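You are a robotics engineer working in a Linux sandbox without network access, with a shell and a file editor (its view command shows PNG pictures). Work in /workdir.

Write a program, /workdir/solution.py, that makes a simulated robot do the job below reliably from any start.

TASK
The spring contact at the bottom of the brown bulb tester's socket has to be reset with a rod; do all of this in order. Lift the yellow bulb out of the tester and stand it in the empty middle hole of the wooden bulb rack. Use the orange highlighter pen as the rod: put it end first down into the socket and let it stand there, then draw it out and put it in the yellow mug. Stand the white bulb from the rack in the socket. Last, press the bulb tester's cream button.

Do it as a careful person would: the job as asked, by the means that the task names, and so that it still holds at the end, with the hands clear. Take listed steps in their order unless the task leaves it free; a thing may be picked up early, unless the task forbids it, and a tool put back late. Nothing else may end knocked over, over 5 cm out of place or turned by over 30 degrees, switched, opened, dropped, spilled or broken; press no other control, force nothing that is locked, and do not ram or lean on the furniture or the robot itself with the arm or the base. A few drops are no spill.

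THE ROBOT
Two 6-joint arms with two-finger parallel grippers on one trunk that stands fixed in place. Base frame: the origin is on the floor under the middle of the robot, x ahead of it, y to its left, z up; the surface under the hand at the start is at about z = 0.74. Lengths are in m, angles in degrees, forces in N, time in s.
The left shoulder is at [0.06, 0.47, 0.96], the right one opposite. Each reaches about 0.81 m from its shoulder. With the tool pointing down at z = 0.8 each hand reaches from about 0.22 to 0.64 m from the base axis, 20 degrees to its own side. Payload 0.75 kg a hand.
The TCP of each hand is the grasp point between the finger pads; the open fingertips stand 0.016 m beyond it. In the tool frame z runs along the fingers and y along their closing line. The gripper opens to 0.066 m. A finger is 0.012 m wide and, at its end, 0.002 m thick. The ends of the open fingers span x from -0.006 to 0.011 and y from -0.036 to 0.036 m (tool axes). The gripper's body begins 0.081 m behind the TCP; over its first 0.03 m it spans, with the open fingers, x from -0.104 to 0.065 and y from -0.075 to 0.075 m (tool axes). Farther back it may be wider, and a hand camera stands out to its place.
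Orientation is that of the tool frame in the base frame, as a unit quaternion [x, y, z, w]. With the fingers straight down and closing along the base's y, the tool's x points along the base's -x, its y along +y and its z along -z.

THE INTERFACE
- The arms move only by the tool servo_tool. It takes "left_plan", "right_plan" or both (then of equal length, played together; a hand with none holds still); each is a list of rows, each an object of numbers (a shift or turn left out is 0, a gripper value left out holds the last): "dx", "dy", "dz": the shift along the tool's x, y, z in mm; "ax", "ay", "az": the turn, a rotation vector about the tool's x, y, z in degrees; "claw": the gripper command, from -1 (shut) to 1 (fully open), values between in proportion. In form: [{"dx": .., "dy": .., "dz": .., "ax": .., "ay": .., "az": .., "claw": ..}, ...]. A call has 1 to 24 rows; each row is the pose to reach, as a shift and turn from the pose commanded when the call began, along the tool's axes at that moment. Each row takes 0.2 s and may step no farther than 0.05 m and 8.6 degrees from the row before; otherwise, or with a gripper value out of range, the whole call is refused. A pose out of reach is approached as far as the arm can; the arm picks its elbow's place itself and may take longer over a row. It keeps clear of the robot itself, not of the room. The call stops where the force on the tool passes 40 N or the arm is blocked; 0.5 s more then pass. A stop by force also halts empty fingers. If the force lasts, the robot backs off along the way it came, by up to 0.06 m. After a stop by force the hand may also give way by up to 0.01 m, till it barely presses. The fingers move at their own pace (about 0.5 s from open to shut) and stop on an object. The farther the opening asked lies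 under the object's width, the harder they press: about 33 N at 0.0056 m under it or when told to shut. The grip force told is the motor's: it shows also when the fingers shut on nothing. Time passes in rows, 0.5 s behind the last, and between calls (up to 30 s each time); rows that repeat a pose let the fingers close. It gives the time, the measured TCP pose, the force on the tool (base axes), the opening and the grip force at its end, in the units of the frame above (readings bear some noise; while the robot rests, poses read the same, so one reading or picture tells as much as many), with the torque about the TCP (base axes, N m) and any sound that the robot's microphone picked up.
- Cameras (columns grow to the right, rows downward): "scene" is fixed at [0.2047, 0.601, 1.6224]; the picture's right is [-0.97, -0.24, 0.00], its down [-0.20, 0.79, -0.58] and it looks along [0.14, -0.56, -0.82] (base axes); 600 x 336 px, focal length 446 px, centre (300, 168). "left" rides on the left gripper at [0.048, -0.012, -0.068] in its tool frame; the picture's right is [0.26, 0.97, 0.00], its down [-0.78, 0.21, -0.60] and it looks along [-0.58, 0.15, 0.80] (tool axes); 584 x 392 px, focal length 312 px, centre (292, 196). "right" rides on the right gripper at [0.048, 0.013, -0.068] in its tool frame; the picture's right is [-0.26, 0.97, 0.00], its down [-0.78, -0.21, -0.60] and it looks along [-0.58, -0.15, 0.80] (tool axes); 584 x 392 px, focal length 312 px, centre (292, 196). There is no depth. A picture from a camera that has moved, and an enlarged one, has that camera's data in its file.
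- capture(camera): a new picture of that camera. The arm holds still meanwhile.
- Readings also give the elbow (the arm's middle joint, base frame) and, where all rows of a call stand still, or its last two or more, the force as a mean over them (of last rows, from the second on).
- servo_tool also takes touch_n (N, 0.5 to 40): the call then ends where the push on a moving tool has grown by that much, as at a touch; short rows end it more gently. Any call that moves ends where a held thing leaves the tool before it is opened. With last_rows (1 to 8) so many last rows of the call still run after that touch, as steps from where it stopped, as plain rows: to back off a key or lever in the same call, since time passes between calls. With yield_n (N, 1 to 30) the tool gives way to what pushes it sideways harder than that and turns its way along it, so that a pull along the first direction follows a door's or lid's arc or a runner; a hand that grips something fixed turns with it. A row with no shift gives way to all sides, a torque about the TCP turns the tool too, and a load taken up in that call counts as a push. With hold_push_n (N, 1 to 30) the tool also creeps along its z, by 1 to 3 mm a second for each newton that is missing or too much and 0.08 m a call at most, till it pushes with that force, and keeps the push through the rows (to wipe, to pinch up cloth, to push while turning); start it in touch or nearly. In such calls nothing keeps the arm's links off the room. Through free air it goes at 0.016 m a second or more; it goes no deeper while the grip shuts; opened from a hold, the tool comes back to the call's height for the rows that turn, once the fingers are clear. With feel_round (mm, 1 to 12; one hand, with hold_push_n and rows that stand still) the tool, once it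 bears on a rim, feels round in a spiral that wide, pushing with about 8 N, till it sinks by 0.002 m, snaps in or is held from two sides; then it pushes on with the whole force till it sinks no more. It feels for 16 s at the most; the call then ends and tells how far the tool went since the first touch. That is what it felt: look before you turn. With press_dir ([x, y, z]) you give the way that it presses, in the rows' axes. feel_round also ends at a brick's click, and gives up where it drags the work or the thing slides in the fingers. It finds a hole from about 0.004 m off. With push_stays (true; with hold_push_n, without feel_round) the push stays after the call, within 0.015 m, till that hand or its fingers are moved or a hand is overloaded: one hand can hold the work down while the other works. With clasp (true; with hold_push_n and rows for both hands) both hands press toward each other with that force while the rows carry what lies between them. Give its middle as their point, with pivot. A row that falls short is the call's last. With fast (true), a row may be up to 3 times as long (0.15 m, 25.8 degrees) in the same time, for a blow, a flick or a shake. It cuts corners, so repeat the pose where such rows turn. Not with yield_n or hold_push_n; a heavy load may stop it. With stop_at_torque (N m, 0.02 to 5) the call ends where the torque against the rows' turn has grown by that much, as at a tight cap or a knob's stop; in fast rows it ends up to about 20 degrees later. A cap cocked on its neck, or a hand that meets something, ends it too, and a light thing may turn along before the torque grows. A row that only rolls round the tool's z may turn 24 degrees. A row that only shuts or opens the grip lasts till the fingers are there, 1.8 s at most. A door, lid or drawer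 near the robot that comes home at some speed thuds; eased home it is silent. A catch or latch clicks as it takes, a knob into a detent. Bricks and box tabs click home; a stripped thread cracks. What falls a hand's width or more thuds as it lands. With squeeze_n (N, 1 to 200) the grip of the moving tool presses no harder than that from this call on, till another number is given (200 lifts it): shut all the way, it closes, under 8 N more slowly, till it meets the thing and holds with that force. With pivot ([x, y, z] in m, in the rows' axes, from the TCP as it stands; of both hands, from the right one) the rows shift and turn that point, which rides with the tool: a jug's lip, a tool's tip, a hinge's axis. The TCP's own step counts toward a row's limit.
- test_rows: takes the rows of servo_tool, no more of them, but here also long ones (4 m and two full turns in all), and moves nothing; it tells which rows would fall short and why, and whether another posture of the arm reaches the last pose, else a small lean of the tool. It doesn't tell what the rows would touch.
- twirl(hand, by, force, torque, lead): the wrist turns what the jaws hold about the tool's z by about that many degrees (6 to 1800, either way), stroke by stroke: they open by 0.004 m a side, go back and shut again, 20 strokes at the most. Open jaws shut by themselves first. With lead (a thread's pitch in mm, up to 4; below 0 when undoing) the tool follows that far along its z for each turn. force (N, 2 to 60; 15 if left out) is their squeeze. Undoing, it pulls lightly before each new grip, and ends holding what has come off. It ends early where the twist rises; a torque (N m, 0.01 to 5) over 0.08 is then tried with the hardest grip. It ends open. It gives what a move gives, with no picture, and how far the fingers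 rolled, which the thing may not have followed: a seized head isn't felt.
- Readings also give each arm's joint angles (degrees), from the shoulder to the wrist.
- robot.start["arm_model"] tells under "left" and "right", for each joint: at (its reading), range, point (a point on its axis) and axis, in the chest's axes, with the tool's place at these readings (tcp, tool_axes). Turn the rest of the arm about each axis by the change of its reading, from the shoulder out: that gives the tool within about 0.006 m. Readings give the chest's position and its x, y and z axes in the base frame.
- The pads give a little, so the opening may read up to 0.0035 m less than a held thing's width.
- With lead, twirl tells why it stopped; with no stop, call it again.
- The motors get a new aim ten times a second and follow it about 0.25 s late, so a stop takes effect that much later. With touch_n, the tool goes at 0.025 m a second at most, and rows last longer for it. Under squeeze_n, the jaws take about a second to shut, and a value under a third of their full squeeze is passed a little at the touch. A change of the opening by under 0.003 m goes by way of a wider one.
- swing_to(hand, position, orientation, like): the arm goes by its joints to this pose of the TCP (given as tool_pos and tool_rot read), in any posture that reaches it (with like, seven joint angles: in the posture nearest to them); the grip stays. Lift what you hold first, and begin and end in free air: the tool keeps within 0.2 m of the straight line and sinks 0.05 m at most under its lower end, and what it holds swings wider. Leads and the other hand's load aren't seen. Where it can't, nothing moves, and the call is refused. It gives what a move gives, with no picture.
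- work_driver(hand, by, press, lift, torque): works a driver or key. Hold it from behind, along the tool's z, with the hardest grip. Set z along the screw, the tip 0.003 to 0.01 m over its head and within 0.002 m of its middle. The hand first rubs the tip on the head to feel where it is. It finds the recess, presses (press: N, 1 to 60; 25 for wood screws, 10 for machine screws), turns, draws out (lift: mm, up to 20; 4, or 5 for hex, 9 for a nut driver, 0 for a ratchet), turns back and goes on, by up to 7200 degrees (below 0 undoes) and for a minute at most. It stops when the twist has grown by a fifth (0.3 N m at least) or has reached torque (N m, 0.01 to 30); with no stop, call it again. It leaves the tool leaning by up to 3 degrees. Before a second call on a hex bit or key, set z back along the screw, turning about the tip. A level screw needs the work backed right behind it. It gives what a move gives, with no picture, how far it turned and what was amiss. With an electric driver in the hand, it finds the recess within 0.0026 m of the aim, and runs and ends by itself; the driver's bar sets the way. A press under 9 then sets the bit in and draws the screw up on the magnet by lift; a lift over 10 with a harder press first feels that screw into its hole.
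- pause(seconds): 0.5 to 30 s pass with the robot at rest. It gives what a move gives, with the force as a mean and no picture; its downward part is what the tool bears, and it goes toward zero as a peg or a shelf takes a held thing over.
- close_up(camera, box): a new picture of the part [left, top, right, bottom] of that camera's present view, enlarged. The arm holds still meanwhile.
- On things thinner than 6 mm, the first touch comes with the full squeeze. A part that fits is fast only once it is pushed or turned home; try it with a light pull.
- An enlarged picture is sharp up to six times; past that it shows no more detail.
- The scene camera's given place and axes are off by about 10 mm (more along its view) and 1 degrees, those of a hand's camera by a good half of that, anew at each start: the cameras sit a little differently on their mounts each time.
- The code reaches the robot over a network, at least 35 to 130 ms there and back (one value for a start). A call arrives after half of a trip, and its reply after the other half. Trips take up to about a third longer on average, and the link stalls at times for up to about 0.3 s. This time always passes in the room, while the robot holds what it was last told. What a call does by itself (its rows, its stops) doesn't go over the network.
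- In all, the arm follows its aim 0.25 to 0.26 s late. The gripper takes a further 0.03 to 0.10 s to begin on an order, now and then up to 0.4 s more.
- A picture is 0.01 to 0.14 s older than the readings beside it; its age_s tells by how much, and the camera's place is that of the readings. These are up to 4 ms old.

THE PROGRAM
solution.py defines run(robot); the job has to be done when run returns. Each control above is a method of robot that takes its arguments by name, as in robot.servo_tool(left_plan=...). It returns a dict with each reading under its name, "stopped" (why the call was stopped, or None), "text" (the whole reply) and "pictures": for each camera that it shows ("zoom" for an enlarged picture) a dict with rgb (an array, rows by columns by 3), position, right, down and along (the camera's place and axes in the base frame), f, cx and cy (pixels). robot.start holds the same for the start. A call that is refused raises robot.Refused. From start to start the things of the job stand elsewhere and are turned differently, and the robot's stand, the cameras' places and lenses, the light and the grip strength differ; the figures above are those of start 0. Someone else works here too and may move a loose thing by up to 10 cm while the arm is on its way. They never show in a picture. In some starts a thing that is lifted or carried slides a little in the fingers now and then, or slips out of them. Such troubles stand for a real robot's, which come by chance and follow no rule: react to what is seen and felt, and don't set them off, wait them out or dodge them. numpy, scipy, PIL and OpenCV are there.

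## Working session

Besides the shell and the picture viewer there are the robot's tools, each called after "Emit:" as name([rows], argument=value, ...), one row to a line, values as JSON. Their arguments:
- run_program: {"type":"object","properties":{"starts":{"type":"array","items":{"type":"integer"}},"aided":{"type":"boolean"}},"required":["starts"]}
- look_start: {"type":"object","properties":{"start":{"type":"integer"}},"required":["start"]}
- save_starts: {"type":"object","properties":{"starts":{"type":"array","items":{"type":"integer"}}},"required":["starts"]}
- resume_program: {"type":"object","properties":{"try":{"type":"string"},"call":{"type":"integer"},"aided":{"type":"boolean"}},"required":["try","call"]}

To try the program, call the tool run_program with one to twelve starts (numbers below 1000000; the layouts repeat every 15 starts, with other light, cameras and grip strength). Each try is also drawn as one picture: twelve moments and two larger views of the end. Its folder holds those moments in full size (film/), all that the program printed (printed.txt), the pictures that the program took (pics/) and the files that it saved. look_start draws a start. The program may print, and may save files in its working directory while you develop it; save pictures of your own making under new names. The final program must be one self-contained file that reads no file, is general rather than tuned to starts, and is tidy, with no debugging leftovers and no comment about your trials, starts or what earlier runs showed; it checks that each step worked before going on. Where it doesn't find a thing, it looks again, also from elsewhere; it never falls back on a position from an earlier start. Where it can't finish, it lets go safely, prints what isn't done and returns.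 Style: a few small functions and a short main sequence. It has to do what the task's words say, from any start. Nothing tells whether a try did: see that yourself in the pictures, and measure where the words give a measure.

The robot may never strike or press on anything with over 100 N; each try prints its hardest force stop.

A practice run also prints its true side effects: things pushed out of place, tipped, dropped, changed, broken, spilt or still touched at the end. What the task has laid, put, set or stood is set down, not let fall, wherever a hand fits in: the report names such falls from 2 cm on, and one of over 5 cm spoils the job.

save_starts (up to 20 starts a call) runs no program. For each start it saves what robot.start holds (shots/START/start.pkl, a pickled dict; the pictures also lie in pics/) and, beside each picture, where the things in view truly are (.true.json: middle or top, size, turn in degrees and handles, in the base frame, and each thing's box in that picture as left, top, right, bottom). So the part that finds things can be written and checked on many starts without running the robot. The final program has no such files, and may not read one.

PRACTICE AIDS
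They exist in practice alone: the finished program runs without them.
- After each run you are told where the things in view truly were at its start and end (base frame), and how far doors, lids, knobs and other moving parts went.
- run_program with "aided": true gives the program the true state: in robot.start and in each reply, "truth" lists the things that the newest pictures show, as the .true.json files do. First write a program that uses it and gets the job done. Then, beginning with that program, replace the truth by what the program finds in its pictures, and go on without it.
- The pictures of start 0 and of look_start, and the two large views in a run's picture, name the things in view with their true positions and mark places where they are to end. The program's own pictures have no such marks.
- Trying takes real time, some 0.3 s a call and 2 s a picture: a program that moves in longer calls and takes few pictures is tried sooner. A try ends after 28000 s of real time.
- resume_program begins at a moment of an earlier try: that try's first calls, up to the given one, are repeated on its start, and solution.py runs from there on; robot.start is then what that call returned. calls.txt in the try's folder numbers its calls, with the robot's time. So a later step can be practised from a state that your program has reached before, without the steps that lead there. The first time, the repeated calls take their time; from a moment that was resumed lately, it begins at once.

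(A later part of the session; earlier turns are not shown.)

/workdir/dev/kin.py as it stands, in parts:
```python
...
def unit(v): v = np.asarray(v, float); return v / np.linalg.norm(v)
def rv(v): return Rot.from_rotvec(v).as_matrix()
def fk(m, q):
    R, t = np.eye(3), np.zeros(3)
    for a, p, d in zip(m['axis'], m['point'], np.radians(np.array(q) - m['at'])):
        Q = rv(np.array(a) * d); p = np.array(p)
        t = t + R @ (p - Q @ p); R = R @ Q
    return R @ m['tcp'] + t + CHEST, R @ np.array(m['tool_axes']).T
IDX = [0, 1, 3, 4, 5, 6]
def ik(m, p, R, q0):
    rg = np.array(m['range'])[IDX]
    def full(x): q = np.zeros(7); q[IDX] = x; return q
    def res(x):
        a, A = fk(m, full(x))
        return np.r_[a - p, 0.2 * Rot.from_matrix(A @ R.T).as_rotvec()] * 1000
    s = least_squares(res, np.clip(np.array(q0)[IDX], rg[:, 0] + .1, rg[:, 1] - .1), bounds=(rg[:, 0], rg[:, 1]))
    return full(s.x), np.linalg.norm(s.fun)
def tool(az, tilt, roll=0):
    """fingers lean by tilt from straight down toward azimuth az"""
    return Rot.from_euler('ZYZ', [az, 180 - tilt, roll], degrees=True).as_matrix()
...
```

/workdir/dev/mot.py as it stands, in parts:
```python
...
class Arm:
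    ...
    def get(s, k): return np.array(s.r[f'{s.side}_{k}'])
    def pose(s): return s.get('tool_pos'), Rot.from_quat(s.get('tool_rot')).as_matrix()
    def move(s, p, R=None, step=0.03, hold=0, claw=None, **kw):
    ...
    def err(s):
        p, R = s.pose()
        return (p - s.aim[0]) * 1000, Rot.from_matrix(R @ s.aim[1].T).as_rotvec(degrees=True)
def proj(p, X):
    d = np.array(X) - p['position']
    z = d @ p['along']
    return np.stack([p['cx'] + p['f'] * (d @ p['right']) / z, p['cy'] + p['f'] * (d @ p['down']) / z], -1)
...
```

```bash
cd /workdir; head -9 runs/003_start4/printed.txt; cat > dev/t2.py <<'E'
import sys; sys.path.insert(0,'/workdir/dev')
from mot import *
for s in (4,6):
  D=pickle.load(open(f'/workdir/runs/003_start{s}/data.pkl','rb'))
  prev=None
  for d in D['data']:
    if d['side']!='left': continue
    q,e=ik(D['model']['left'],*d['aim'],d['q'])
    if prev is not None: print(d['name'].ljust(7),np.round((q-prev)[IDX],1),np.round((d['q']-q)[IDX],2))
    prev=q
E
python3 dev/t2.py; cat > dev/sheet.py <<'E'
import sys,glob
from PIL import Image, ImageDraw
def sheet(ims,out,cols=3,scale=1.0,labels=None):
    ims=[Image.open(i) if isinstance(i,str) else Image.fromarray(i) for i in ims]
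    w=int(max(i.size[0] for i in ims)*scale);h=int(max(i.size[1] for i in ims)*scale)
    W=Image.new('RGB',(cols*w,((len(ims)+cols-1)//cols)*h))
    for k,im in enumerate(ims):
        im=im.resize((int(im.size[0]*scale),int(im.size[1]*scale)),Image.LANCZOS).convert('RGB')
        if labels: ImageDraw.Draw(im).text((4,4),str(labels[k]),fill=(0,255,0))
        W.paste(im,((k%cols)*w,(k//cols)*h))
    W.save(out)
if __name__=='__main__':
    fs=sys.argv[3:]
    sheet(fs,'/workdir/view/a.png',int(sys.argv[1]),float(sys.argv[2]),[f.split('/')[-1] for f in fs])
E
python3 dev/sheet.py 4 0.75 $(ls runs/003_start4/pics/0*_right.png | sed -n '3,10p') $(ls runs/003_start6/pics/0*_left.png | sed -n '3,7p;14p;17,18p')
```

```text
start [0. 0. 0.] [0. 0. 0.] [ 1.2 -0.5  0.4] [ 49.7   4.9   0.   70.3   0.  105.3  49.6]
start [0. 0. 0.] [0. 0. 0.] [1.  1.8 1.2] [53.9 26.3  0.  60.5  0.  94.  53.8]
R20 [-4.7491 -3.7492 -0.2293] [-0.5355  1.7211 -0.7129] [ -6.3 -11.3   0.1] [ 57.8  59.3   0.   14.9 -17.9  77.8  32.9]
R45 [ -2.9444  -2.5596 -19.0293] [-1.2723  2.2657 -0.6275] [23.7 22.8  3. ] [43.5 41.   0.  53.1  1.4 53.5 -1.2]
R70 [-11.8512   0.6769   4.5707] [ 0.7424  0.6393 -2.5403] [-22.6 -12.3  -5.1] [ 30.3  56.1   0.   20.2  19.3  74.  -32.2]
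R85 [-62.3556  89.6196 -57.9293] [ -0.6306   2.1241 -11.7101] [-4.1 -1.9 -0.7] [ 27.6  59.    0.   14.2  21.4  80.5 -35.7]
R45 [  4.5556  59.2404 -34.1293] [-0.1593  1.2588 -3.6113] [-15.5 -16.9  -2.7] [48.  61.   0.  18.4 -3.4 66.7  7.3]
R0 [  1.5901  75.0183 -47.4117] [-0.8877  0.9416 -3.7571] [ 9.5 21.9 -4.5] [ 68.5  42.    0.   69.4 -30.6  59.1  76.8]
R45 [-10.5905  69.9942 -42.7581] [-0.9493  1.3378 -3.8252] [12.1 14.4 -3.9] [ 49.7  22.7   0.  102.7  -5.9  31.5  12.9]
L0      [ -6.4  17.    0.8  -0.  -18.3  -6.4] [ 0.05 -0.56  0.57  0.17 -0.03 -0.01]
L-40    [ -3.9   1.    2.8   0.1 -13.8 -44. ] [ 0.18 -0.31 -0.7   0.08  0.27  0.25]
L-30    [-10.7   2.3   3.2   0.6 -20.5  -1. ] [ 0.05 -0.74 -0.08  0.49  0.48 -0.4 ]
L-30    [ -1.9  10.4 -10.3   2.  -10.   -3. ] [ 0.11 -0.21  0.18  0.69  0.72 -0.43]
L-45    [20.7 -6.7  8.1 -4.1  8.6  7.7] [-0.28  1.65  0.32  0.05 -0.04 -0.35]
L-20    [ 11.9   5.   -8.6 -16.5   9.9  42.4] [-0.21 -0.37  0.7  -0.17 -0.45  0.11]
L-60    [-17.5 -16.4  23.6  21.3   1.9 -64.9] [ 0.16  1.78 -0.72 -0.15 -0.22  0.32]
L-30    [-13.3   7.6 -12.8  -2.7 -10.3  17.7] [-0.05 -0.54  0.62  0.39  0.48 -0.5 ]
L-80    [ -4.2  12.3 -30.8  11.6  34.9 -53.5] [-0.09 -0.53  0.8   0.21 -0.42 -0.14]
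L0      [ 18.8 -15.7  24.8 -12.3  -0.6  98.4] [-0.25  1.64 -0.23  0.17 -0.33 -0.41]
roll80  [ -14.7   -7.4   10.5    1.3  -43.1 -125.3] [-0.02  1.17  0.53  0.4   0.18 -0.28]
T-30    [  2.3   9.5  -9.6  -2.5  -9.9 -81.4] [-0.26 -0.48  0.56  1.01  0.17 -0.91]
T-35    [  7.8  14.1 -23.8  -2.9   9.8   3.8] [-0.   -0.39  0.43  0.23  0.08 -0.02]
T-45    [  8.8 -10.5  18.    0.9  -7.5  -1.2] [ 0.03  2.25 -0.57 -0.36  0.21  0.54]
T-45    [-0.1  6.   6.9 -0.4 -7.8  0.7] [-0.12 -0.6  -0.15  0.63  0.04 -0.67]
T-30    [-19.9   7.3 -16.9   6.4   9.6  -8.8] [ 0.04 -0.7   1.14  0.62 -0.34 -0.45]
L0      [ 20.9  18.3 -15.3   0.1  -3.7  21. ] [-0.06 -0.35  0.24 -0.33  0.06 -0.11]
L-40    [ -3.9   1.1   2.8   0.1 -13.8 -44. ] [ 0.17 -0.4  -0.62 -0.42  0.56  0.46]
L-30    [-10.7   2.3   3.2   0.6 -20.5  -1. ] [ 0.04 -0.43 -0.5  -0.02  0.57  0.11]
L-30    [ -1.9  10.4 -10.3   2.  -10.   -3. ] [ 0.2  -0.41  0.26 -0.22  0.51  0.38]
L-45    [20.7 -6.7  8.1 -4.1  8.6  7.7] [-0.19  2.26 -0.1  -0.45  0.36  0.15]
L-20    [ 11.9   5.   -8.6 -16.5   9.9  42.4] [-0.12 -0.36  0.76 -0.57 -0.35  0.21]
L-60    [-17.5 -16.3  23.6  21.3   1.9 -64.9] [ 0.25  1.69 -0.33 -0.55 -0.14  0.42]
L-30    [-13.3   7.6 -12.8  -2.7 -10.3  17.7] [ 0.04 -0.63  0.7   0.08  0.07 -0.49]
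L-80    [ -4.2  12.3 -30.8  11.6  34.9 -53.5] [ 0.1  -0.82  1.19 -0.29 -0.73  0.27]
L0      [ 18.8 -15.7  24.8 -12.3  -0.6  98.4] [-0.06  1.65 -0.06 -0.43 -0.44 -0.11]
roll80  [ -14.7   -7.4   10.5    1.3  -43.1 -125.3] [ 0.27  1.37 -0.17 -0.7   0.67  0.62]
T-30    [  2.3   9.5  -9.6  -2.5  -9.9 -81.4] [ 0.03 -0.58  0.54 -0.39  0.36  0.29]
T-35    [  7.8  14.1 -23.8  -2.9   9.8   3.8] [-0.02  0.02 -0.49 -0.67  0.78  0.38]
T-45    [  8.8 -10.5  18.    0.9  -7.5  -1.2] [ 0.01  2.35 -0.78 -0.76  0.6   0.44]
T-45    [-0.1  6.   6.9 -0.4 -7.8  0.7] [ 0.07 -0.2  -0.96 -0.36  0.73  0.04]
T-30    [-19.9   7.3 -16.9   6.4   9.6  -8.8] [ 0.12 -0.1  -0.27 -0.47  0.65  0.26]
```

View /workdir/view/a.png

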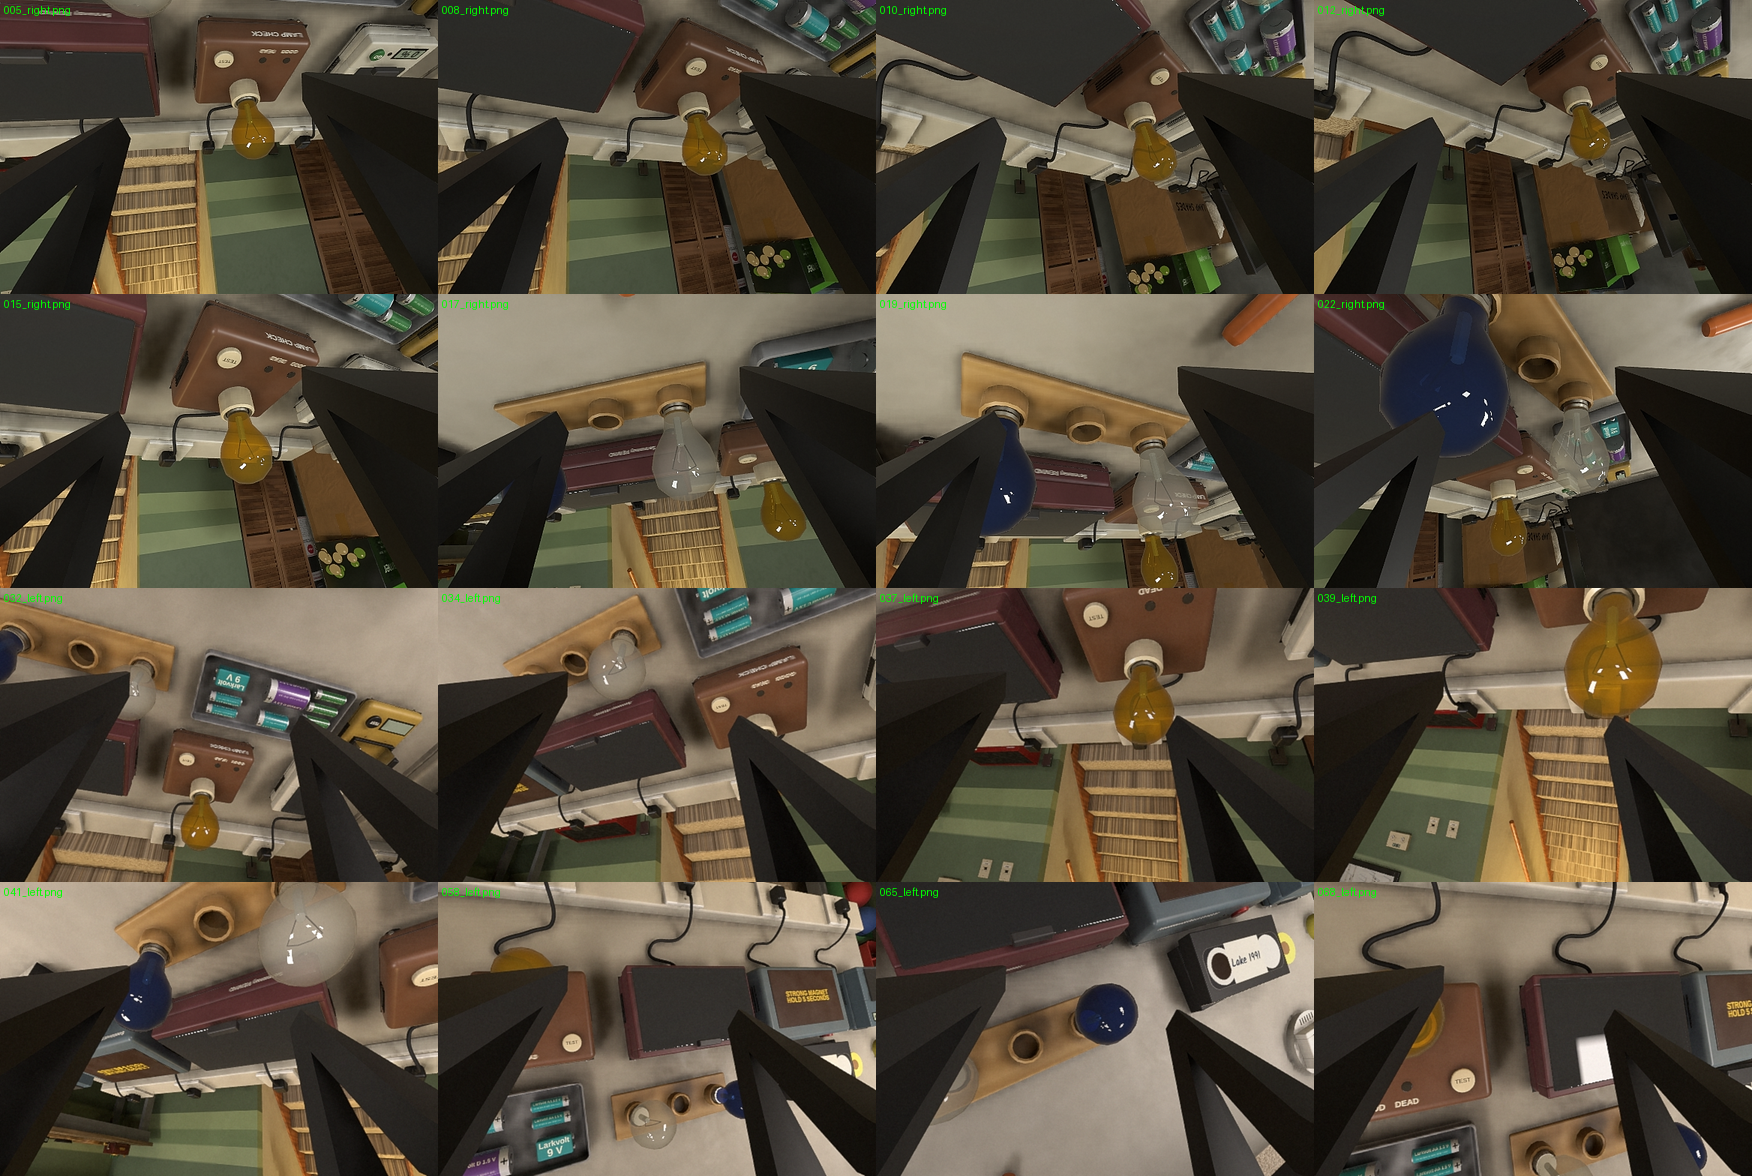

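```bash
cd /workdir; cat > dev/sfm.py <<'E'
import sys; sys.path.insert(0,'/workdir/dev')
from mot import *
import cv2
from scipy.sparse import lil_matrix
def axes(p): return np.array([p['right'],p['down'],p['along']]).T
def run(path, sides=('left',), skip=()):
    D=pickle.load(open(path,'rb'))
    data=[d for d in D['data'] if d['side'] in sides]
    sift=cv2.SIFT_create(contrastThreshold=0.02)
    masks={}
    for s in sides:
        mx=np.percentile([d['pic']['rgb'].max(2) for d in data if d['side']==s],80,axis=0)
        masks[s]=cv2.erode((mx>75).astype(np.uint8),np.ones((9,9)))
    F=[]
    for d in data:
        k,de=sift.detectAndCompute(cv2.cvtColor(d['pic']['rgb'],cv2.COLOR_RGB2GRAY),masks[d['side']])
        F.append((np.array([x.pt for x in k])+0.25,de))
    n=len(data)
    def rays(i,idx): return np.c_[(F[i][0][idx]-[292,196])/312,np.ones(len(idx))]
    pairs=[]
    bf=cv2.BFMatcher()
    for i in range(n):
        for j in range(i):
            m=[a for a,b in bf.knnMatch(F[i][1],F[j][1],k=2) if a.distance<0.7*b.distance]
            if len(m)<15: continue
            a=rays(i,[x.queryIdx for x in m]);b=rays(j,[x.trainIdx for x in m])
            if np.linalg.norm(data[i]['pic']['position']-data[j]['pic']['position'])<0.04: continue
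            E,inl=cv2.findEssentialMat(a[:,:2],b[:,:2],np.eye(3),cv2.RANSAC,0.999,1/312)
            inl=inl.ravel()>0
            if inl.sum()>=12: pairs.append((i,j,a[inl],b[inl]))
    # button landmark
    B=np.array(D['T']['bulb tester test button']['handles'][0]); lm=[]
    for i,d in enumerate(data):
        im=d['pic']['rgb'].astype(float)
        hsv=cv2.cvtColor(d['pic']['rgb'],cv2.COLOR_RGB2HSV)
        br=((im[...,0]>1.35*im[...,1])&(im[...,1]>im[...,2])).astype(np.uint8)
        nn,lab,st,ce=cv2.connectedComponentsWithStats(1-br,connectivity=4)
        uv=proj(d['pic'],B); z=(B-d['pic']['position'])@d['pic']['along']; r=312*0.011/z
        for k in range(1,nn):
            if np.linalg.norm(ce[k]-uv)<50 and 0.5<st[k,4]/(np.pi*r*r)<1.6 and im[lab==k].mean()>110:
                g=im.mean(2); mm=(lab==k)&(g>0.85*np.percentile(g[lab==k],75))
                hull=cv2.convexHull(np.argwhere(mm)[:,::-1].astype(np.int32)); M=cv2.moments(hull)
                lm.append((i,B,np.array([M['m10'],M['m01']])/M['m00']+.5))
    def poses(x):
        x=x.reshape(n,6)
        return [d['pic']['position']+x[i,:3] for i,d in enumerate(data)],[rv(x[i,3:])@axes(d['pic']) for i,d in enumerate(data)]
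    def res(x):
        P,R=poses(x); out=[]
        for i,j,a,b in pairs:
            A=a@R[i].T;Bb=b@R[j].T;t=unit(P[i]-P[j])
            na=np.cross(t,A);nb=np.cross(t,Bb)
            out.append(312*(na*Bb).sum(1)/np.sqrt(((na@R[j])[:,:2]**2).sum(1)+((nb@R[i])[:,:2]**2).sum(1)))
        for i,X,uv in lm:
            c=R[i].T@(X-P[i]); out.append(c[:2]/c[2]*312+[292,196]-uv)
        x=x.reshape(n,6)
        out.append(x[:,:3].ravel()/0.02); out.append(x[:,3:].ravel()/0.5)
        return np.concatenate(out)
    x=np.zeros(6*n)
    for fs in (5,1,0.4): x=least_squares(res,x,loss='soft_l1' if fs>1 else 'cauchy',f_scale=fs,x_scale=0.01,max_nfev=30).x
    print(path,len(pairs),len(lm),np.median(np.abs(res(x))))
    x=x.reshape(n,6)
    for i,d in enumerate(data):
        p,R=d['pose']; cnt=sum(len(a) for a1,b1,a,b in pairs if i in(a1,b1))
        tcp=x[i,:3]+(rv(x[i,3:])-np.eye(3))@(p-d['pic']['position'])
        print(d['name'].ljust(6),cnt,'tcp',np.round(tcp*1000,1),'rotB',np.round(np.degrees(x[i,3:]),1),'rotT',np.round(R.T@np.degrees(x[i,3:]),1),np.round(d['q'][IDX]).astype(int))
    return data,x
if __name__=='__main__':
    for s in (6,4): pickle.dump(run(f'/workdir/runs/003_start{s}/data.pkl'),open(f'/workdir/dev/sfm{s}.pkl','wb'))
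E
time python3 dev/sfm.py
```

```text
/workdir/runs/003_start6/data.pkl 52 10 0.3223000842307264
start  113 tcp [-10.  -56.8  30.6] rotB [ 1.2  3.6 -1.3] rotT [-1.2  3.6  1.3] [22  4 86  0 91 22]
L0     178 tcp [-13.4  21.5  62.8] rotB [-2.7  4.7 -2.6] rotT [2.7 4.7 2.6] [43 22 71  0 87 43]
L-40   231 tcp [-6.6 17.9 53.3] rotB [-2.1  5.1 -2.4] rotT [5.2 2.6 1.5] [40 23 73  0 74  0]
L-30   249 tcp [10.6 17.7 27.5] rotB [-2.5  5.3 -2.8] rotT [5.5 3.3 0.5] [29 25 77  1 53 -2]
L-30   382 tcp [-16.2  20.9  38.4] rotB [-2.5  5.6 -3. ] rotT [ 5.8  3.6 -0.4] [27 35 67  2 43 -4]
L-45   120 tcp [-23.4   4.2  51.9] rotB [-2.3  5.2 -2.7] rotT [6.  2.1 0.5] [47 31 75 -2 52  3]
L-20   197 tcp [-30.6  -4.5  61. ] rotB [-3.2  5.  -2.6] rotT [5.3 3.6 0.4] [ 59  34  67 -18  61  46]
L-60   141 tcp [-20.3  20.3  50. ] rotB [-2.2  5.  -2.6] rotT [5.7 0.6 1.7] [ 42  19  90   3  63 -19]
L-30   291 tcp [ 7.9 18.8 32.2] rotB [-2.3  5.4 -2.9] rotT [5.5 3.5 0.6] [29 25 78  1 53 -2]
L-80   52 tcp [  7.4 -11.  -41.7] rotB [-0.3 -3.3 -0.2] rotT [-3.  -0.8  1. ] [ 25  37  48  12  87 -55]
L0     146 tcp [-14.6  32.8  71.9] rotB [-5.   5.6 -3.2] rotT [5.  5.5 3.3] [43 24 71  0 86 43]
roll80 43 tcp [-19.7  52.3 -35.3] rotB [ 2.1 -1.6  8.2] rotT [-1.5  7.  -4.9] [ 29  16  82   1  44 -82]
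T-30   203 tcp [ -19.3   -0.2 -124.5] rotB [  4.1 -14.9   3.9] rotT [ 6.9 13.1  5.8] [  31   23   73   -2   34 -163]
T-35   122 tcp [ -18.4   27.3 -130.4] rotB [  4.4 -15.6   4.2] rotT [ 8.3 12.9  6.8] [  39   38   48   -5   44 -159]
T-45   98 tcp [  49.3   94.6 -111.7] rotB [ 6.8 -1.   3.9] rotT [ 7.4 -2.2  1.5] [  48   30   66   -4   37 -160]
T-45   69 tcp [ 48.8  99.1 -70.5] rotB [ 5.7 -4.1  3.5] rotT [7.4 0.7 2.5] [  48   33   72   -4   29 -160]
T-30   79 tcp [-28.1   9.  -93. ] rotB [  3.9 -15.5   4. ] rotT [ 7.5 13.8  5. ] [  28   41   56    2   39 -169]
/workdir/runs/003_start4/data.pkl 63 12 0.3063429921777486
start  209 tcp [-1.4 -0.3 13.5] rotB [ 2.   4.3 -1.9] rotT [-2.   4.3  1.9] [ 50   5  70   0 105  50]
L0     240 tcp [0.3 2.4 6.9] rotB [ 1.4  4.  -1.2] rotT [-1.4  4.   1.2] [43 21 72  0 87 43]
L-40   385 tcp [0.7 2.7 5. ] rotB [ 2.   4.2 -1.5] rotT [1.4 4.5 1.2] [40 23 73  0 73  0]
L-30   295 tcp [2.1 2.9 4.8] rotB [ 1.3  4.  -1.3] rotT [1.3 4.1 0.7] [29 25 77  1 53 -2]
L-30   282 tcp [23.5  6.4 69.8] rotB [ 2.2  5.2 -1.6] rotT [1.5 5.6 0.8] [27 36 67  3 43 -5]
L-45   125 tcp [ 3.3  7.6 -2.1] rotB [ 2.5  4.  -1.1] rotT [1.4 4.6 0.6] [47 31 75 -1 51  3]
L-20   237 tcp [ 2.   8.9 -3.2] rotB [ 3.1  3.7 -0.6] rotT [-1.2  4.6  1.2] [ 59  34  67 -18  61  46]
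L-60   183 tcp [1.3 6.2 3.7] rotB [ 2.   4.3 -1. ] rotT [2.8 3.9 0.5] [ 42  20  89   3  63 -19]
L-30   294 tcp [2.5 1.9 4. ] rotB [ 1.3  3.9 -1.2] rotT [1.3 4.1 0.8] [29 25 78  1 53 -2]
L-80   88 tcp [-28.  -14.4 -11. ] rotB [ 2.4 -3.2  1.9] rotT [-3.9  1.8 -0.9] [ 24  37  47  12  87 -55]
L0     214 tcp [0.3 1.9 6.2] rotB [ 1.6  3.9 -1.1] rotT [-1.6  3.9  1.1] [43 24 71  0 87 43]
roll80 183 tcp [-19.9 -11.3   2.7] rotB [ 5.1 -1.  -0. ] rotT [1.  4.1 3.1] [ 28  16  82   2  44 -82]
T-30   265 tcp [-83.8  38.9 -27.2] rotB [ -5.7 -14.4   2.2] rotT [-0.9 15.6  0.4] [  31   24   73    0   34 -164]
T-35   213 tcp [-83.5  48.9 -17.1] rotB [ -5.1 -14.8   2.2] rotT [ 0.4 15.7  2. ] [  39   38   49   -4   44 -160]
T-45   74 tcp [ 21.2  15.6 -61.5] rotB [-5.9  0.7  0.7] rotT [-3.5  2.9 -4. ] [  48   30   66   -4   36 -160]
T-45   56 tcp [16.9 22.5 25.2] rotB [-3.8  2.1  1. ] rotT [-2.4  0.6 -3.7] [  47   33   73   -3   28 -161]
T-30   155 tcp [-76.9  33.1  -0.7] rotB [ -5.6 -15.6   2.2] rotT [-0.7 16.7  0.7] [  28   40   57    3   38 -169]
real	1m8.082s
user	1m26.409s
sys	0m0.388s
```

```bash
cd /workdir; python3 - <<'E'
s=open('dev/sfm.py').read()
s=s.replace("""    x=np.zeros(6*n)
    for fs in (5,1,0.4): x=least_squares(res,x,loss='soft_l1' if fs>1 else 'cauchy',f_scale=fs,x_scale=0.01,max_nfev=30).x
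""","""    def par(y):
        x=[]
        for d in data:
            m=D['model'][d['side']]; dq=np.zeros(7); dq[IDX]=np.degrees(y[:6])
            a,A=fk(m,d['q']); b,B_=fk(m,d['q']+dq); p,R=d['pose']
            R2=B_@A.T@R@rv(y[6:9]); p2=p+b-a
            c=p2+R2@(R.T@(d['pic']['position']-p)+y[9:12])
            x.append(np.r_[c-d['pic']['position'],Rot.from_matrix(R2@R.T).as_rotvec()])
        return np.concatenate(x)
    sig=np.r_[[.02]*6,[.06]*3,[.005]*3]
    def res2(y): return np.r_[res(par(y))[:-6*n],y/sig*0.3]
    y=np.zeros(12)
    for fs in (5,1,0.4): y=least_squares(res2,y,loss='cauchy',f_scale=fs,x_scale=0.01,max_nfev=30).x
    print('joints',np.degrees(y[:6]).round(2),'rot',np.degrees(y[6:9]).round(2),'cam',(y[9:]*1000).round(1),np.median(np.abs(res2(y))))
    x0=par(y)
    print('lm',res(x0)[:-6*n][-2*len(lm):].round(1))
    x=least_squares(lambda x:np.r_[res(x)[:-6*n],((x-x0).reshape(n,6)/np.r_[[.01]*3,[.04]*3]).ravel()],x0,loss='cauchy',f_scale=.5,x_scale=0.01,max_nfev=20).x
    print(np.c_[(x-x0).reshape(n,6)[:,:3]*1000,np.degrees((x-x0).reshape(n,6)[:,3:])].std(0).round(2))
""")
open('dev/sfm.py','w').write(s)
E
time python3 dev/sfm.py
```

```text
joints [ 0.63  0.56 -0.48 -1.48 -0.67 -0.29] rot [ 0.18 -0.06 -1.79] cam [-0.   1.8  4.4] 0.24866507212821515
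lm [ 1.2 -0.1  0.8 -0.2 -0.6 -0.4  6.6 -1.5  2.1  1.1 -0.7 -0.6 -2.8 -0.3  1.1  0.  -0.4  3.6  0.   5.5]
[1.6  1.36 2.48 0.21 0.26 0.13]
/workdir/runs/003_start6/data.pkl 52 10 0.19029782223316305
start  113 tcp [ 5.  -0.1 -6.7] rotB [ 1.2 -1.2  0.9] rotT [-1.2 -1.2 -0.9] [22  4 86  0 91 22]
L0     178 tcp [ 3.5  0.4 -6.1] rotB [ 0.4 -1.5  0.7] rotT [-0.4 -1.5 -0.7] [43 22 71  0 87 43]
L-40   231 tcp [ 4.4 -1.3 -5.2] rotB [ 0.3 -1.1  0.6] rotT [-1.  -0.6 -0.4] [40 23 73  0 74  0]
L-30   249 tcp [ 5.  -3.2 -5.3] rotB [ 0.2 -0.8  0.3] rotT [-0.6 -0.6 -0.1] [29 25 77  1 53 -2]
L-30   382 tcp [ 2.3 -3.7 -4.4] rotB [ 0.1 -0.7  0.2] rotT [-0.4 -0.5  0.1] [27 35 67  2 43 -4]
L-45   120 tcp [ 3.2 -1.7 -2.2] rotB [-0.1 -0.8  0.2] rotT [-0.6 -0.6  0. ] [47 31 75 -2 52  3]
L-20   197 tcp [ 1.6 -4.1 -1.3] rotB [-0.6 -1.2  0.3] rotT [ 0.  -1.3 -0.3] [ 59  34  67 -18  61  46]
L-60   141 tcp [ 4.7 -2.1 -4.4] rotB [ 0.3 -0.9  0.4] rotT [-0.9 -0.2 -0.3] [ 42  19  90   3  63 -19]
L-30   291 tcp [ 4.7 -3.4 -5. ] rotB [ 0.3 -0.8  0.3] rotT [-0.7 -0.6 -0. ] [29 25 78  1 53 -2]
L-80   52 tcp [ 4.3 -5.5 -9.9] rotB [0.5 0.3 1.5] rotT [-0.2  0.5 -1.5] [ 25  37  48  12  87 -55]
L0     146 tcp [ 3.1 -0.4 -5.8] rotB [ 0.6 -1.5  0.7] rotT [-0.6 -1.5 -0.8] [43 24 71  0 86 43]
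roll80 43 tcp [  3.9  -8.4 -10.3] rotB [-0.  -0.9  0.5] rotT [-0.9  0.5 -0.1] [ 29  16  82   1  44 -82]
T-30   203 tcp [ 1.7 -9.3 -2.7] rotB [ 0.3 -0.5  0.3] rotT [0.5 0.4 0.2] [  31   23   73   -2   34 -163]
T-35   122 tcp [ -1.9 -10.3  -5.6] rotB [ 0.3 -1.   0.6] rotT [0.8 0.9 0.3] [  39   38   48   -5   44 -159]
T-45   98 tcp [ 2.9 -9.2 -4. ] rotB [ 0.3 -0.5  0.3] rotT [0.5 0.3 0.2] [  48   30   66   -4   37 -160]
T-45   69 tcp [ 1.1 -8.3 -2.3] rotB [ 0.2 -1.   0. ] rotT [0.4 0.7 0.6] [  48   33   72   -4   29 -160]
T-30   79 tcp [-0.6 -8.  -3.6] rotB [ 0.3 -0.5  0.4] rotT [0.5 0.4 0.1] [  28   41   56    2   39 -169]
joints [-1.36 -0.36 -0.27  2.33  3.2   0.31] rot [0.7  0.52 1.77] cam [-1.3 -0.6 -2.9] 0.24815026995170275
lm [-43.5  11.6  -2.    0.3  -2.7   0.4  -1.7   1.9   0.2   2.8  -5.6   0.4  -0.1   2.3   2.7   2.   -2.7   0.1   3.5   0.4   1.9  -4.4  -5.7  -8.8]
[2.55 1.19 1.8  0.16 0.26 0.4 ]
/workdir/runs/003_start4/data.pkl 63 12 0.18932573948800593
start  209 tcp [-8.6  7.8  9.8] rotB [-0.4  3.7 -0.8] rotT [0.4 3.7 0.8] [ 50   5  70   0 105  50]
L0     240 tcp [-5.   6.2  7.6] rotB [-0.7  3.7 -0.2] rotT [0.7 3.7 0.2] [43 21 72  0 87 43]
L-40   385 tcp [-5.1  7.1  5.9] rotB [-0.3  3.8 -0.2] rotT [ 2.6  2.7 -0.2] [40 23 73  0 73  0]
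L-30   295 tcp [-2.6  9.7  2.9] rotB [-1.   3.5 -0.3] rotT [ 2.5  2.5 -0.9] [29 25 77  1 53 -2]
L-30   282 tcp [-2.4 10.9  3. ] rotB [-0.9  3.3 -0.4] rotT [ 2.2  2.4 -1.1] [27 36 67  3 43 -5]
L-45   125 tcp [0.2 8.5 0.7] rotB [0.2 3.5 0.2] rotT [ 2.1  2.6 -1.1] [47 31 75 -1 51  3]
L-20   237 tcp [ 0.3 10.1  1.3] rotB [0.8 3.2 0.8] rotT [-0.1  3.3 -0.9] [ 59  34  67 -18  61  46]
L-60   183 tcp [-4.4  6.4  4. ] rotB [-0.   3.7  0.2] rotT [ 3.1  1.8 -0.7] [ 42  20  89   3  63 -19]
L-30   294 tcp [-2.9  9.2  2.8] rotB [-1.   3.5 -0.2] rotT [ 2.5  2.5 -0.9] [29 25 78  1 53 -2]
L-80   88 tcp [-3.   8.3  7.6] rotB [-0.8  3.5 -1.6] rotT [ 3.9 -0.2  0.6] [ 24  37  47  12  87 -55]
L0     214 tcp [-5.7  6.6  6. ] rotB [-0.9  3.3  0. ] rotT [0.9 3.3 0. ] [43 24 71  0 87 43]
roll80 183 tcp [-2.9 10.2  1.5] rotB [0.4 3.3 0.1] rotT [ 3.2 -0.5 -0.9] [ 28  16  82   2  44 -82]
T-30   265 tcp [ 0.5 13.7 -0.2] rotB [0.1 2.2 0.9] rotT [ 0.5 -1.9 -1.3] [  31   24   73    0   34 -164]
T-35   213 tcp [ 4.1 12.1  1.3] rotB [0.6 2.4 0.6] rotT [ 0.5 -2.3 -1. ] [  39   38   49   -4   44 -160]
T-45   74 tcp [ 3.4 13.  -1. ] rotB [0.7 1.4 2.3] rotT [ 1.7 -1.1 -1.8] [  48   30   66   -4   36 -160]
T-45   56 tcp [ 4.8 12.5 -0.2] rotB [0.7 1.1 2.5] rotT [ 1.9 -0.8 -2. ] [  47   33   73   -3   28 -161]
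T-30   155 tcp [-0.7 12.5  1. ] rotB [0.1 1.7 0.6] rotT [ 0.3 -1.5 -1. ] [  28   40   57    3   38 -169]
real	0m33.238s
user	0m42.046s
sys	0m0.461s
```

```bash
cd /workdir; cat > dev/t3.py <<'E'
import sys; sys.path.insert(0,'/workdir/dev')
from mot import *
from sheet import sheet
import cv2
ims=[]
for s in (0,1,2,3,4,5,6,8,9):
    d=pickle.load(open(f'/workdir/shots/{s}/start.pkl','rb'))
    p=d['pictures']['left']; im=p['rgb'].copy()
    P=np.array(d['left_tool_pos']);R=Rot.from_quat(d['left_tool_rot']).as_matrix()
    if s<3: print(R.T@(p['position']-P),R.T@p['along'],R.T@p['right'],p['f'])
    for y in (-.033,.033):
        for x,z in ((-.006,.016),(.006,.016),(0,0)):
            u=proj(p,P+R@[x,y,z]); cv2.circle(im,tuple(int(a) for a in u),2,(255,0,0) if z else (0,255,0),-1)
    ims.append(im)
sheet(ims,'/workdir/view/a.png',3,1.0)
E
python3 dev/t3.py
```

```text
[ 0.0479 -0.0121 -0.0687] [-0.579   0.1527  0.8009] [0.256  0.9667 0.0007] 312.0
[ 0.0475 -0.0115 -0.0691] [-0.5751  0.1517  0.8039] [0.2568 0.9665 0.0014] 312.0
[ 0.0467 -0.0133 -0.0692] [-0.5769  0.1531  0.8023] [0.2571 0.9664 0.0004] 312.0
```

View /workdir/view/a.png

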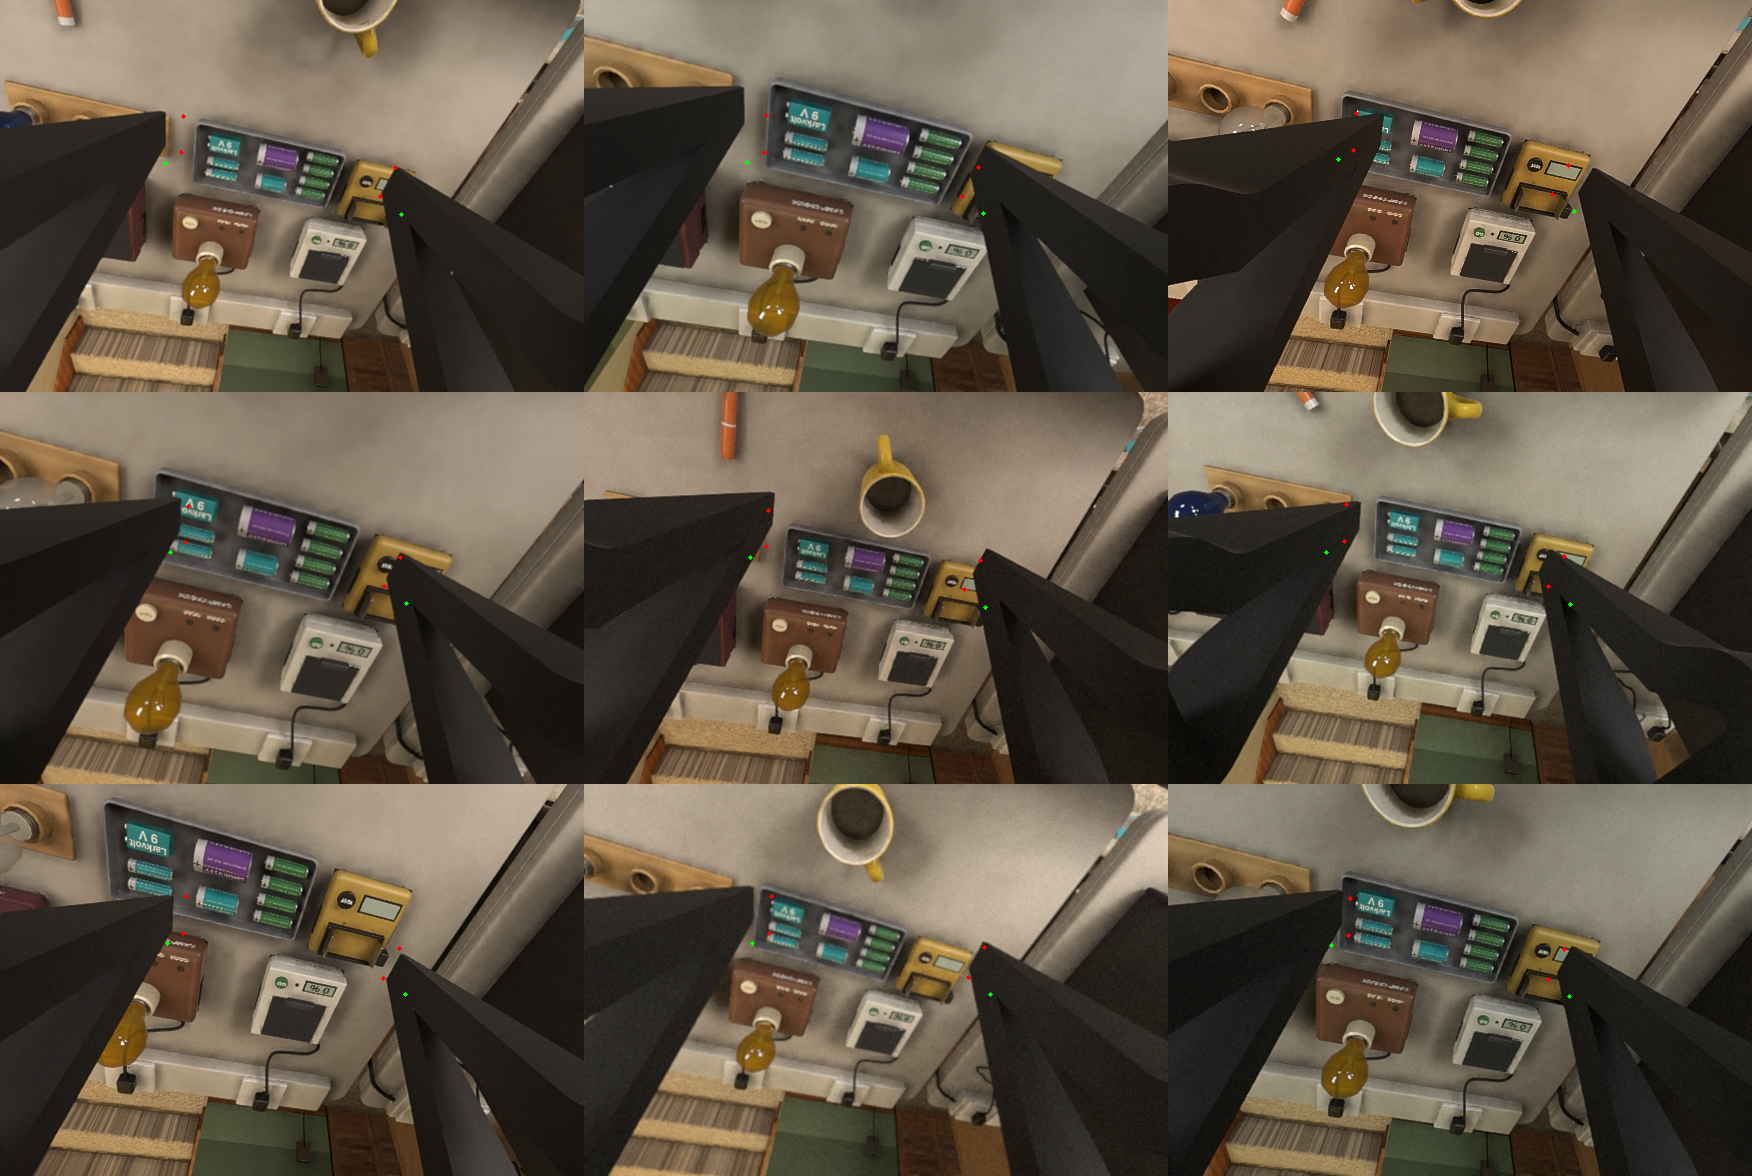

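```bash
cd /workdir; cat >> dev/mot.py <<'E'
LOG=None
def log(*a):
    global LOG
    if LOG is None: LOG=open('log.txt','w')
    print(*a,file=LOG,flush=True)
def fineq(A):
    q=A.get('joint angles'); p,R=A.pose()
    def res(x):
        qq=q.copy(); qq[IDX]=x
        a,B=fk(A.model,qq)
        return np.r_[(a-p)/0.0001,(x-q[IDX])/0.06]
    return least_squares(res,q[IDX]).x
E
cat > solution.py <<'E'
import sys; sys.path.insert(0,'/workdir/dev')
from mot import *
def run(robot):
    L = Arm(robot,'left')
    P=np.array([.66,.27,.92]);R=tool(-20,40)
    q,e=ik(L.model,P,R,[25,50,0,40,0,40,0])
    L.move(P+[0,0,.1],R)
    L.r=robot.swing_to(hand='left',position=list(P+[0,0,.06]),orientation=list(Rot.from_matrix(R).as_quat()),like=list(q)); L.aim=(P+[0,0,.06],R)
    log(L.r['text']); log(*L.err())
    L.move(P,R,step=0.005); log(*L.err())
    for j,st,n in ((0,0.04,12),(1,0.15,20),(3,0.1,16),(4,.1,12),(5,0.1,12)):
        log('joint',j)
        for s in [1]*8+[-1]*n+[1]*(n-2):
            q[j]+=s*st
            L.move(*fk(L.model,q))
            log(f'{q[j]:.2f}',np.round(fineq(L),2),L.pose()[0]*1000,L.get('wrist_force'))
E
```

```text
(no output)
```

Emit:
run_program(starts=[1], aided=true)

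```text
start 1: the program ran to its end; ended at 149 s after 177 calls; force stops 0; side effects: none; picture: runs/004_start1/film.png
truly, at the start (base frame, m): yellow light bulb middle [0.68, 0.15, 0.849], turned -90.0 degrees; bulb rack middle cup top [0.5, -0.05, 0.75], turned -90.0 degrees; highlighter middle [0.299, -0.061, 0.748], turned 165.0 degrees; bulb tester socket top [0.68, 0.15, 0.795], turned -90.0 degrees; mug middle [0.284, 0.157, 0.787], turned 98.0 degrees; white light bulb middle [0.5, 0.025, 0.804], turned -90.0 degrees; bulb tester test button middle [0.62, 0.11, 0.793], slid to -0.0 (shut 0.0, open 0.003); blue light bulb middle [0.5, -0.125, 0.804], turned -90.0 degrees; D battery middle [0.485, 0.225, 0.759], turned -90.0 degrees; teal nine volt battery middle [0.485, 0.145, 0.752], turned -90.0 degrees; rechargeable AA battery middle [0.475, 0.295, 0.751], turned -90.0 degrees; battery tray middle [0.51, 0.215, 0.75], turned -90.0 degrees; AA battery middle [0.52, 0.145, 0.751], turned -90.0 degrees; C battery middle [0.535, 0.225, 0.756], turned -90.0 degrees; rechargeable AA battery middle [0.498, 0.295, 0.751], turned -90.0 degrees; AA battery middle [0.542, 0.145, 0.751], turned -90.0 degrees
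truly, at the end (base frame, m): yellow light bulb middle [0.68, 0.15, 0.849], turned -90.0 degrees; bulb rack middle cup top [0.5, -0.05, 0.75], turned -90.0 degrees; highlighter middle [0.299, -0.061, 0.748], turned 165.0 degrees; bulb tester socket top [0.68, 0.15, 0.795], turned -90.0 degrees; mug middle [0.284, 0.157, 0.787], turned 98.0 degrees; white light bulb middle [0.5, 0.025, 0.804], turned -90.0 degrees; bulb tester test button middle [0.62, 0.11, 0.793], slid to -0.0 (shut 0.0, open 0.003); battery charger start button middle [0.613, 0.326, 0.789], slid to -0.0 (shut 0.0, open 0.003); battery charger lid middle [0.672, 0.36, 0.79], turned to -0.0 degrees (shut 0.0, open 100.0); battery charger middle [0.66, 0.36, 0.763], turned -90.0 degrees; bulb tester middle [0.66, 0.15, 0.778], turned -90.0 degrees; rechargeable AA battery middle [0.544, 0.295, 0.751], turned -90.0 degrees; C battery middle [0.535, 0.225, 0.756], turned -90.0 degrees; battery tester plus contact middle [0.543, 0.367, 0.78], slid to -0.0 (shut 0.0, open 0.001); rechargeable AA battery middle [0.521, 0.295, 0.751], turned -90.0 degrees; rechargeable AA battery middle [0.498, 0.295, 0.751], turned -90.0 degrees
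truly, parts that move: bulb tester test button slides from 0 (shut) to 3 (open) mm: -0 at the start, -0 to -0 on the way, -0 at the end; battery charger start button slides from 0 (shut) to 3 (open) mm: -0 at the start, -0 to -0 on the way, -0 at the end; battery charger lid turns from 0 (shut) to 100 (open) degrees: -0 at the start, -0 to -0 on the way, -0 at the end; battery tester plus contact slides from 0 (shut) to 1 (open) mm: -0 at the start, -0 to -0 on the way, -0 at the end
```

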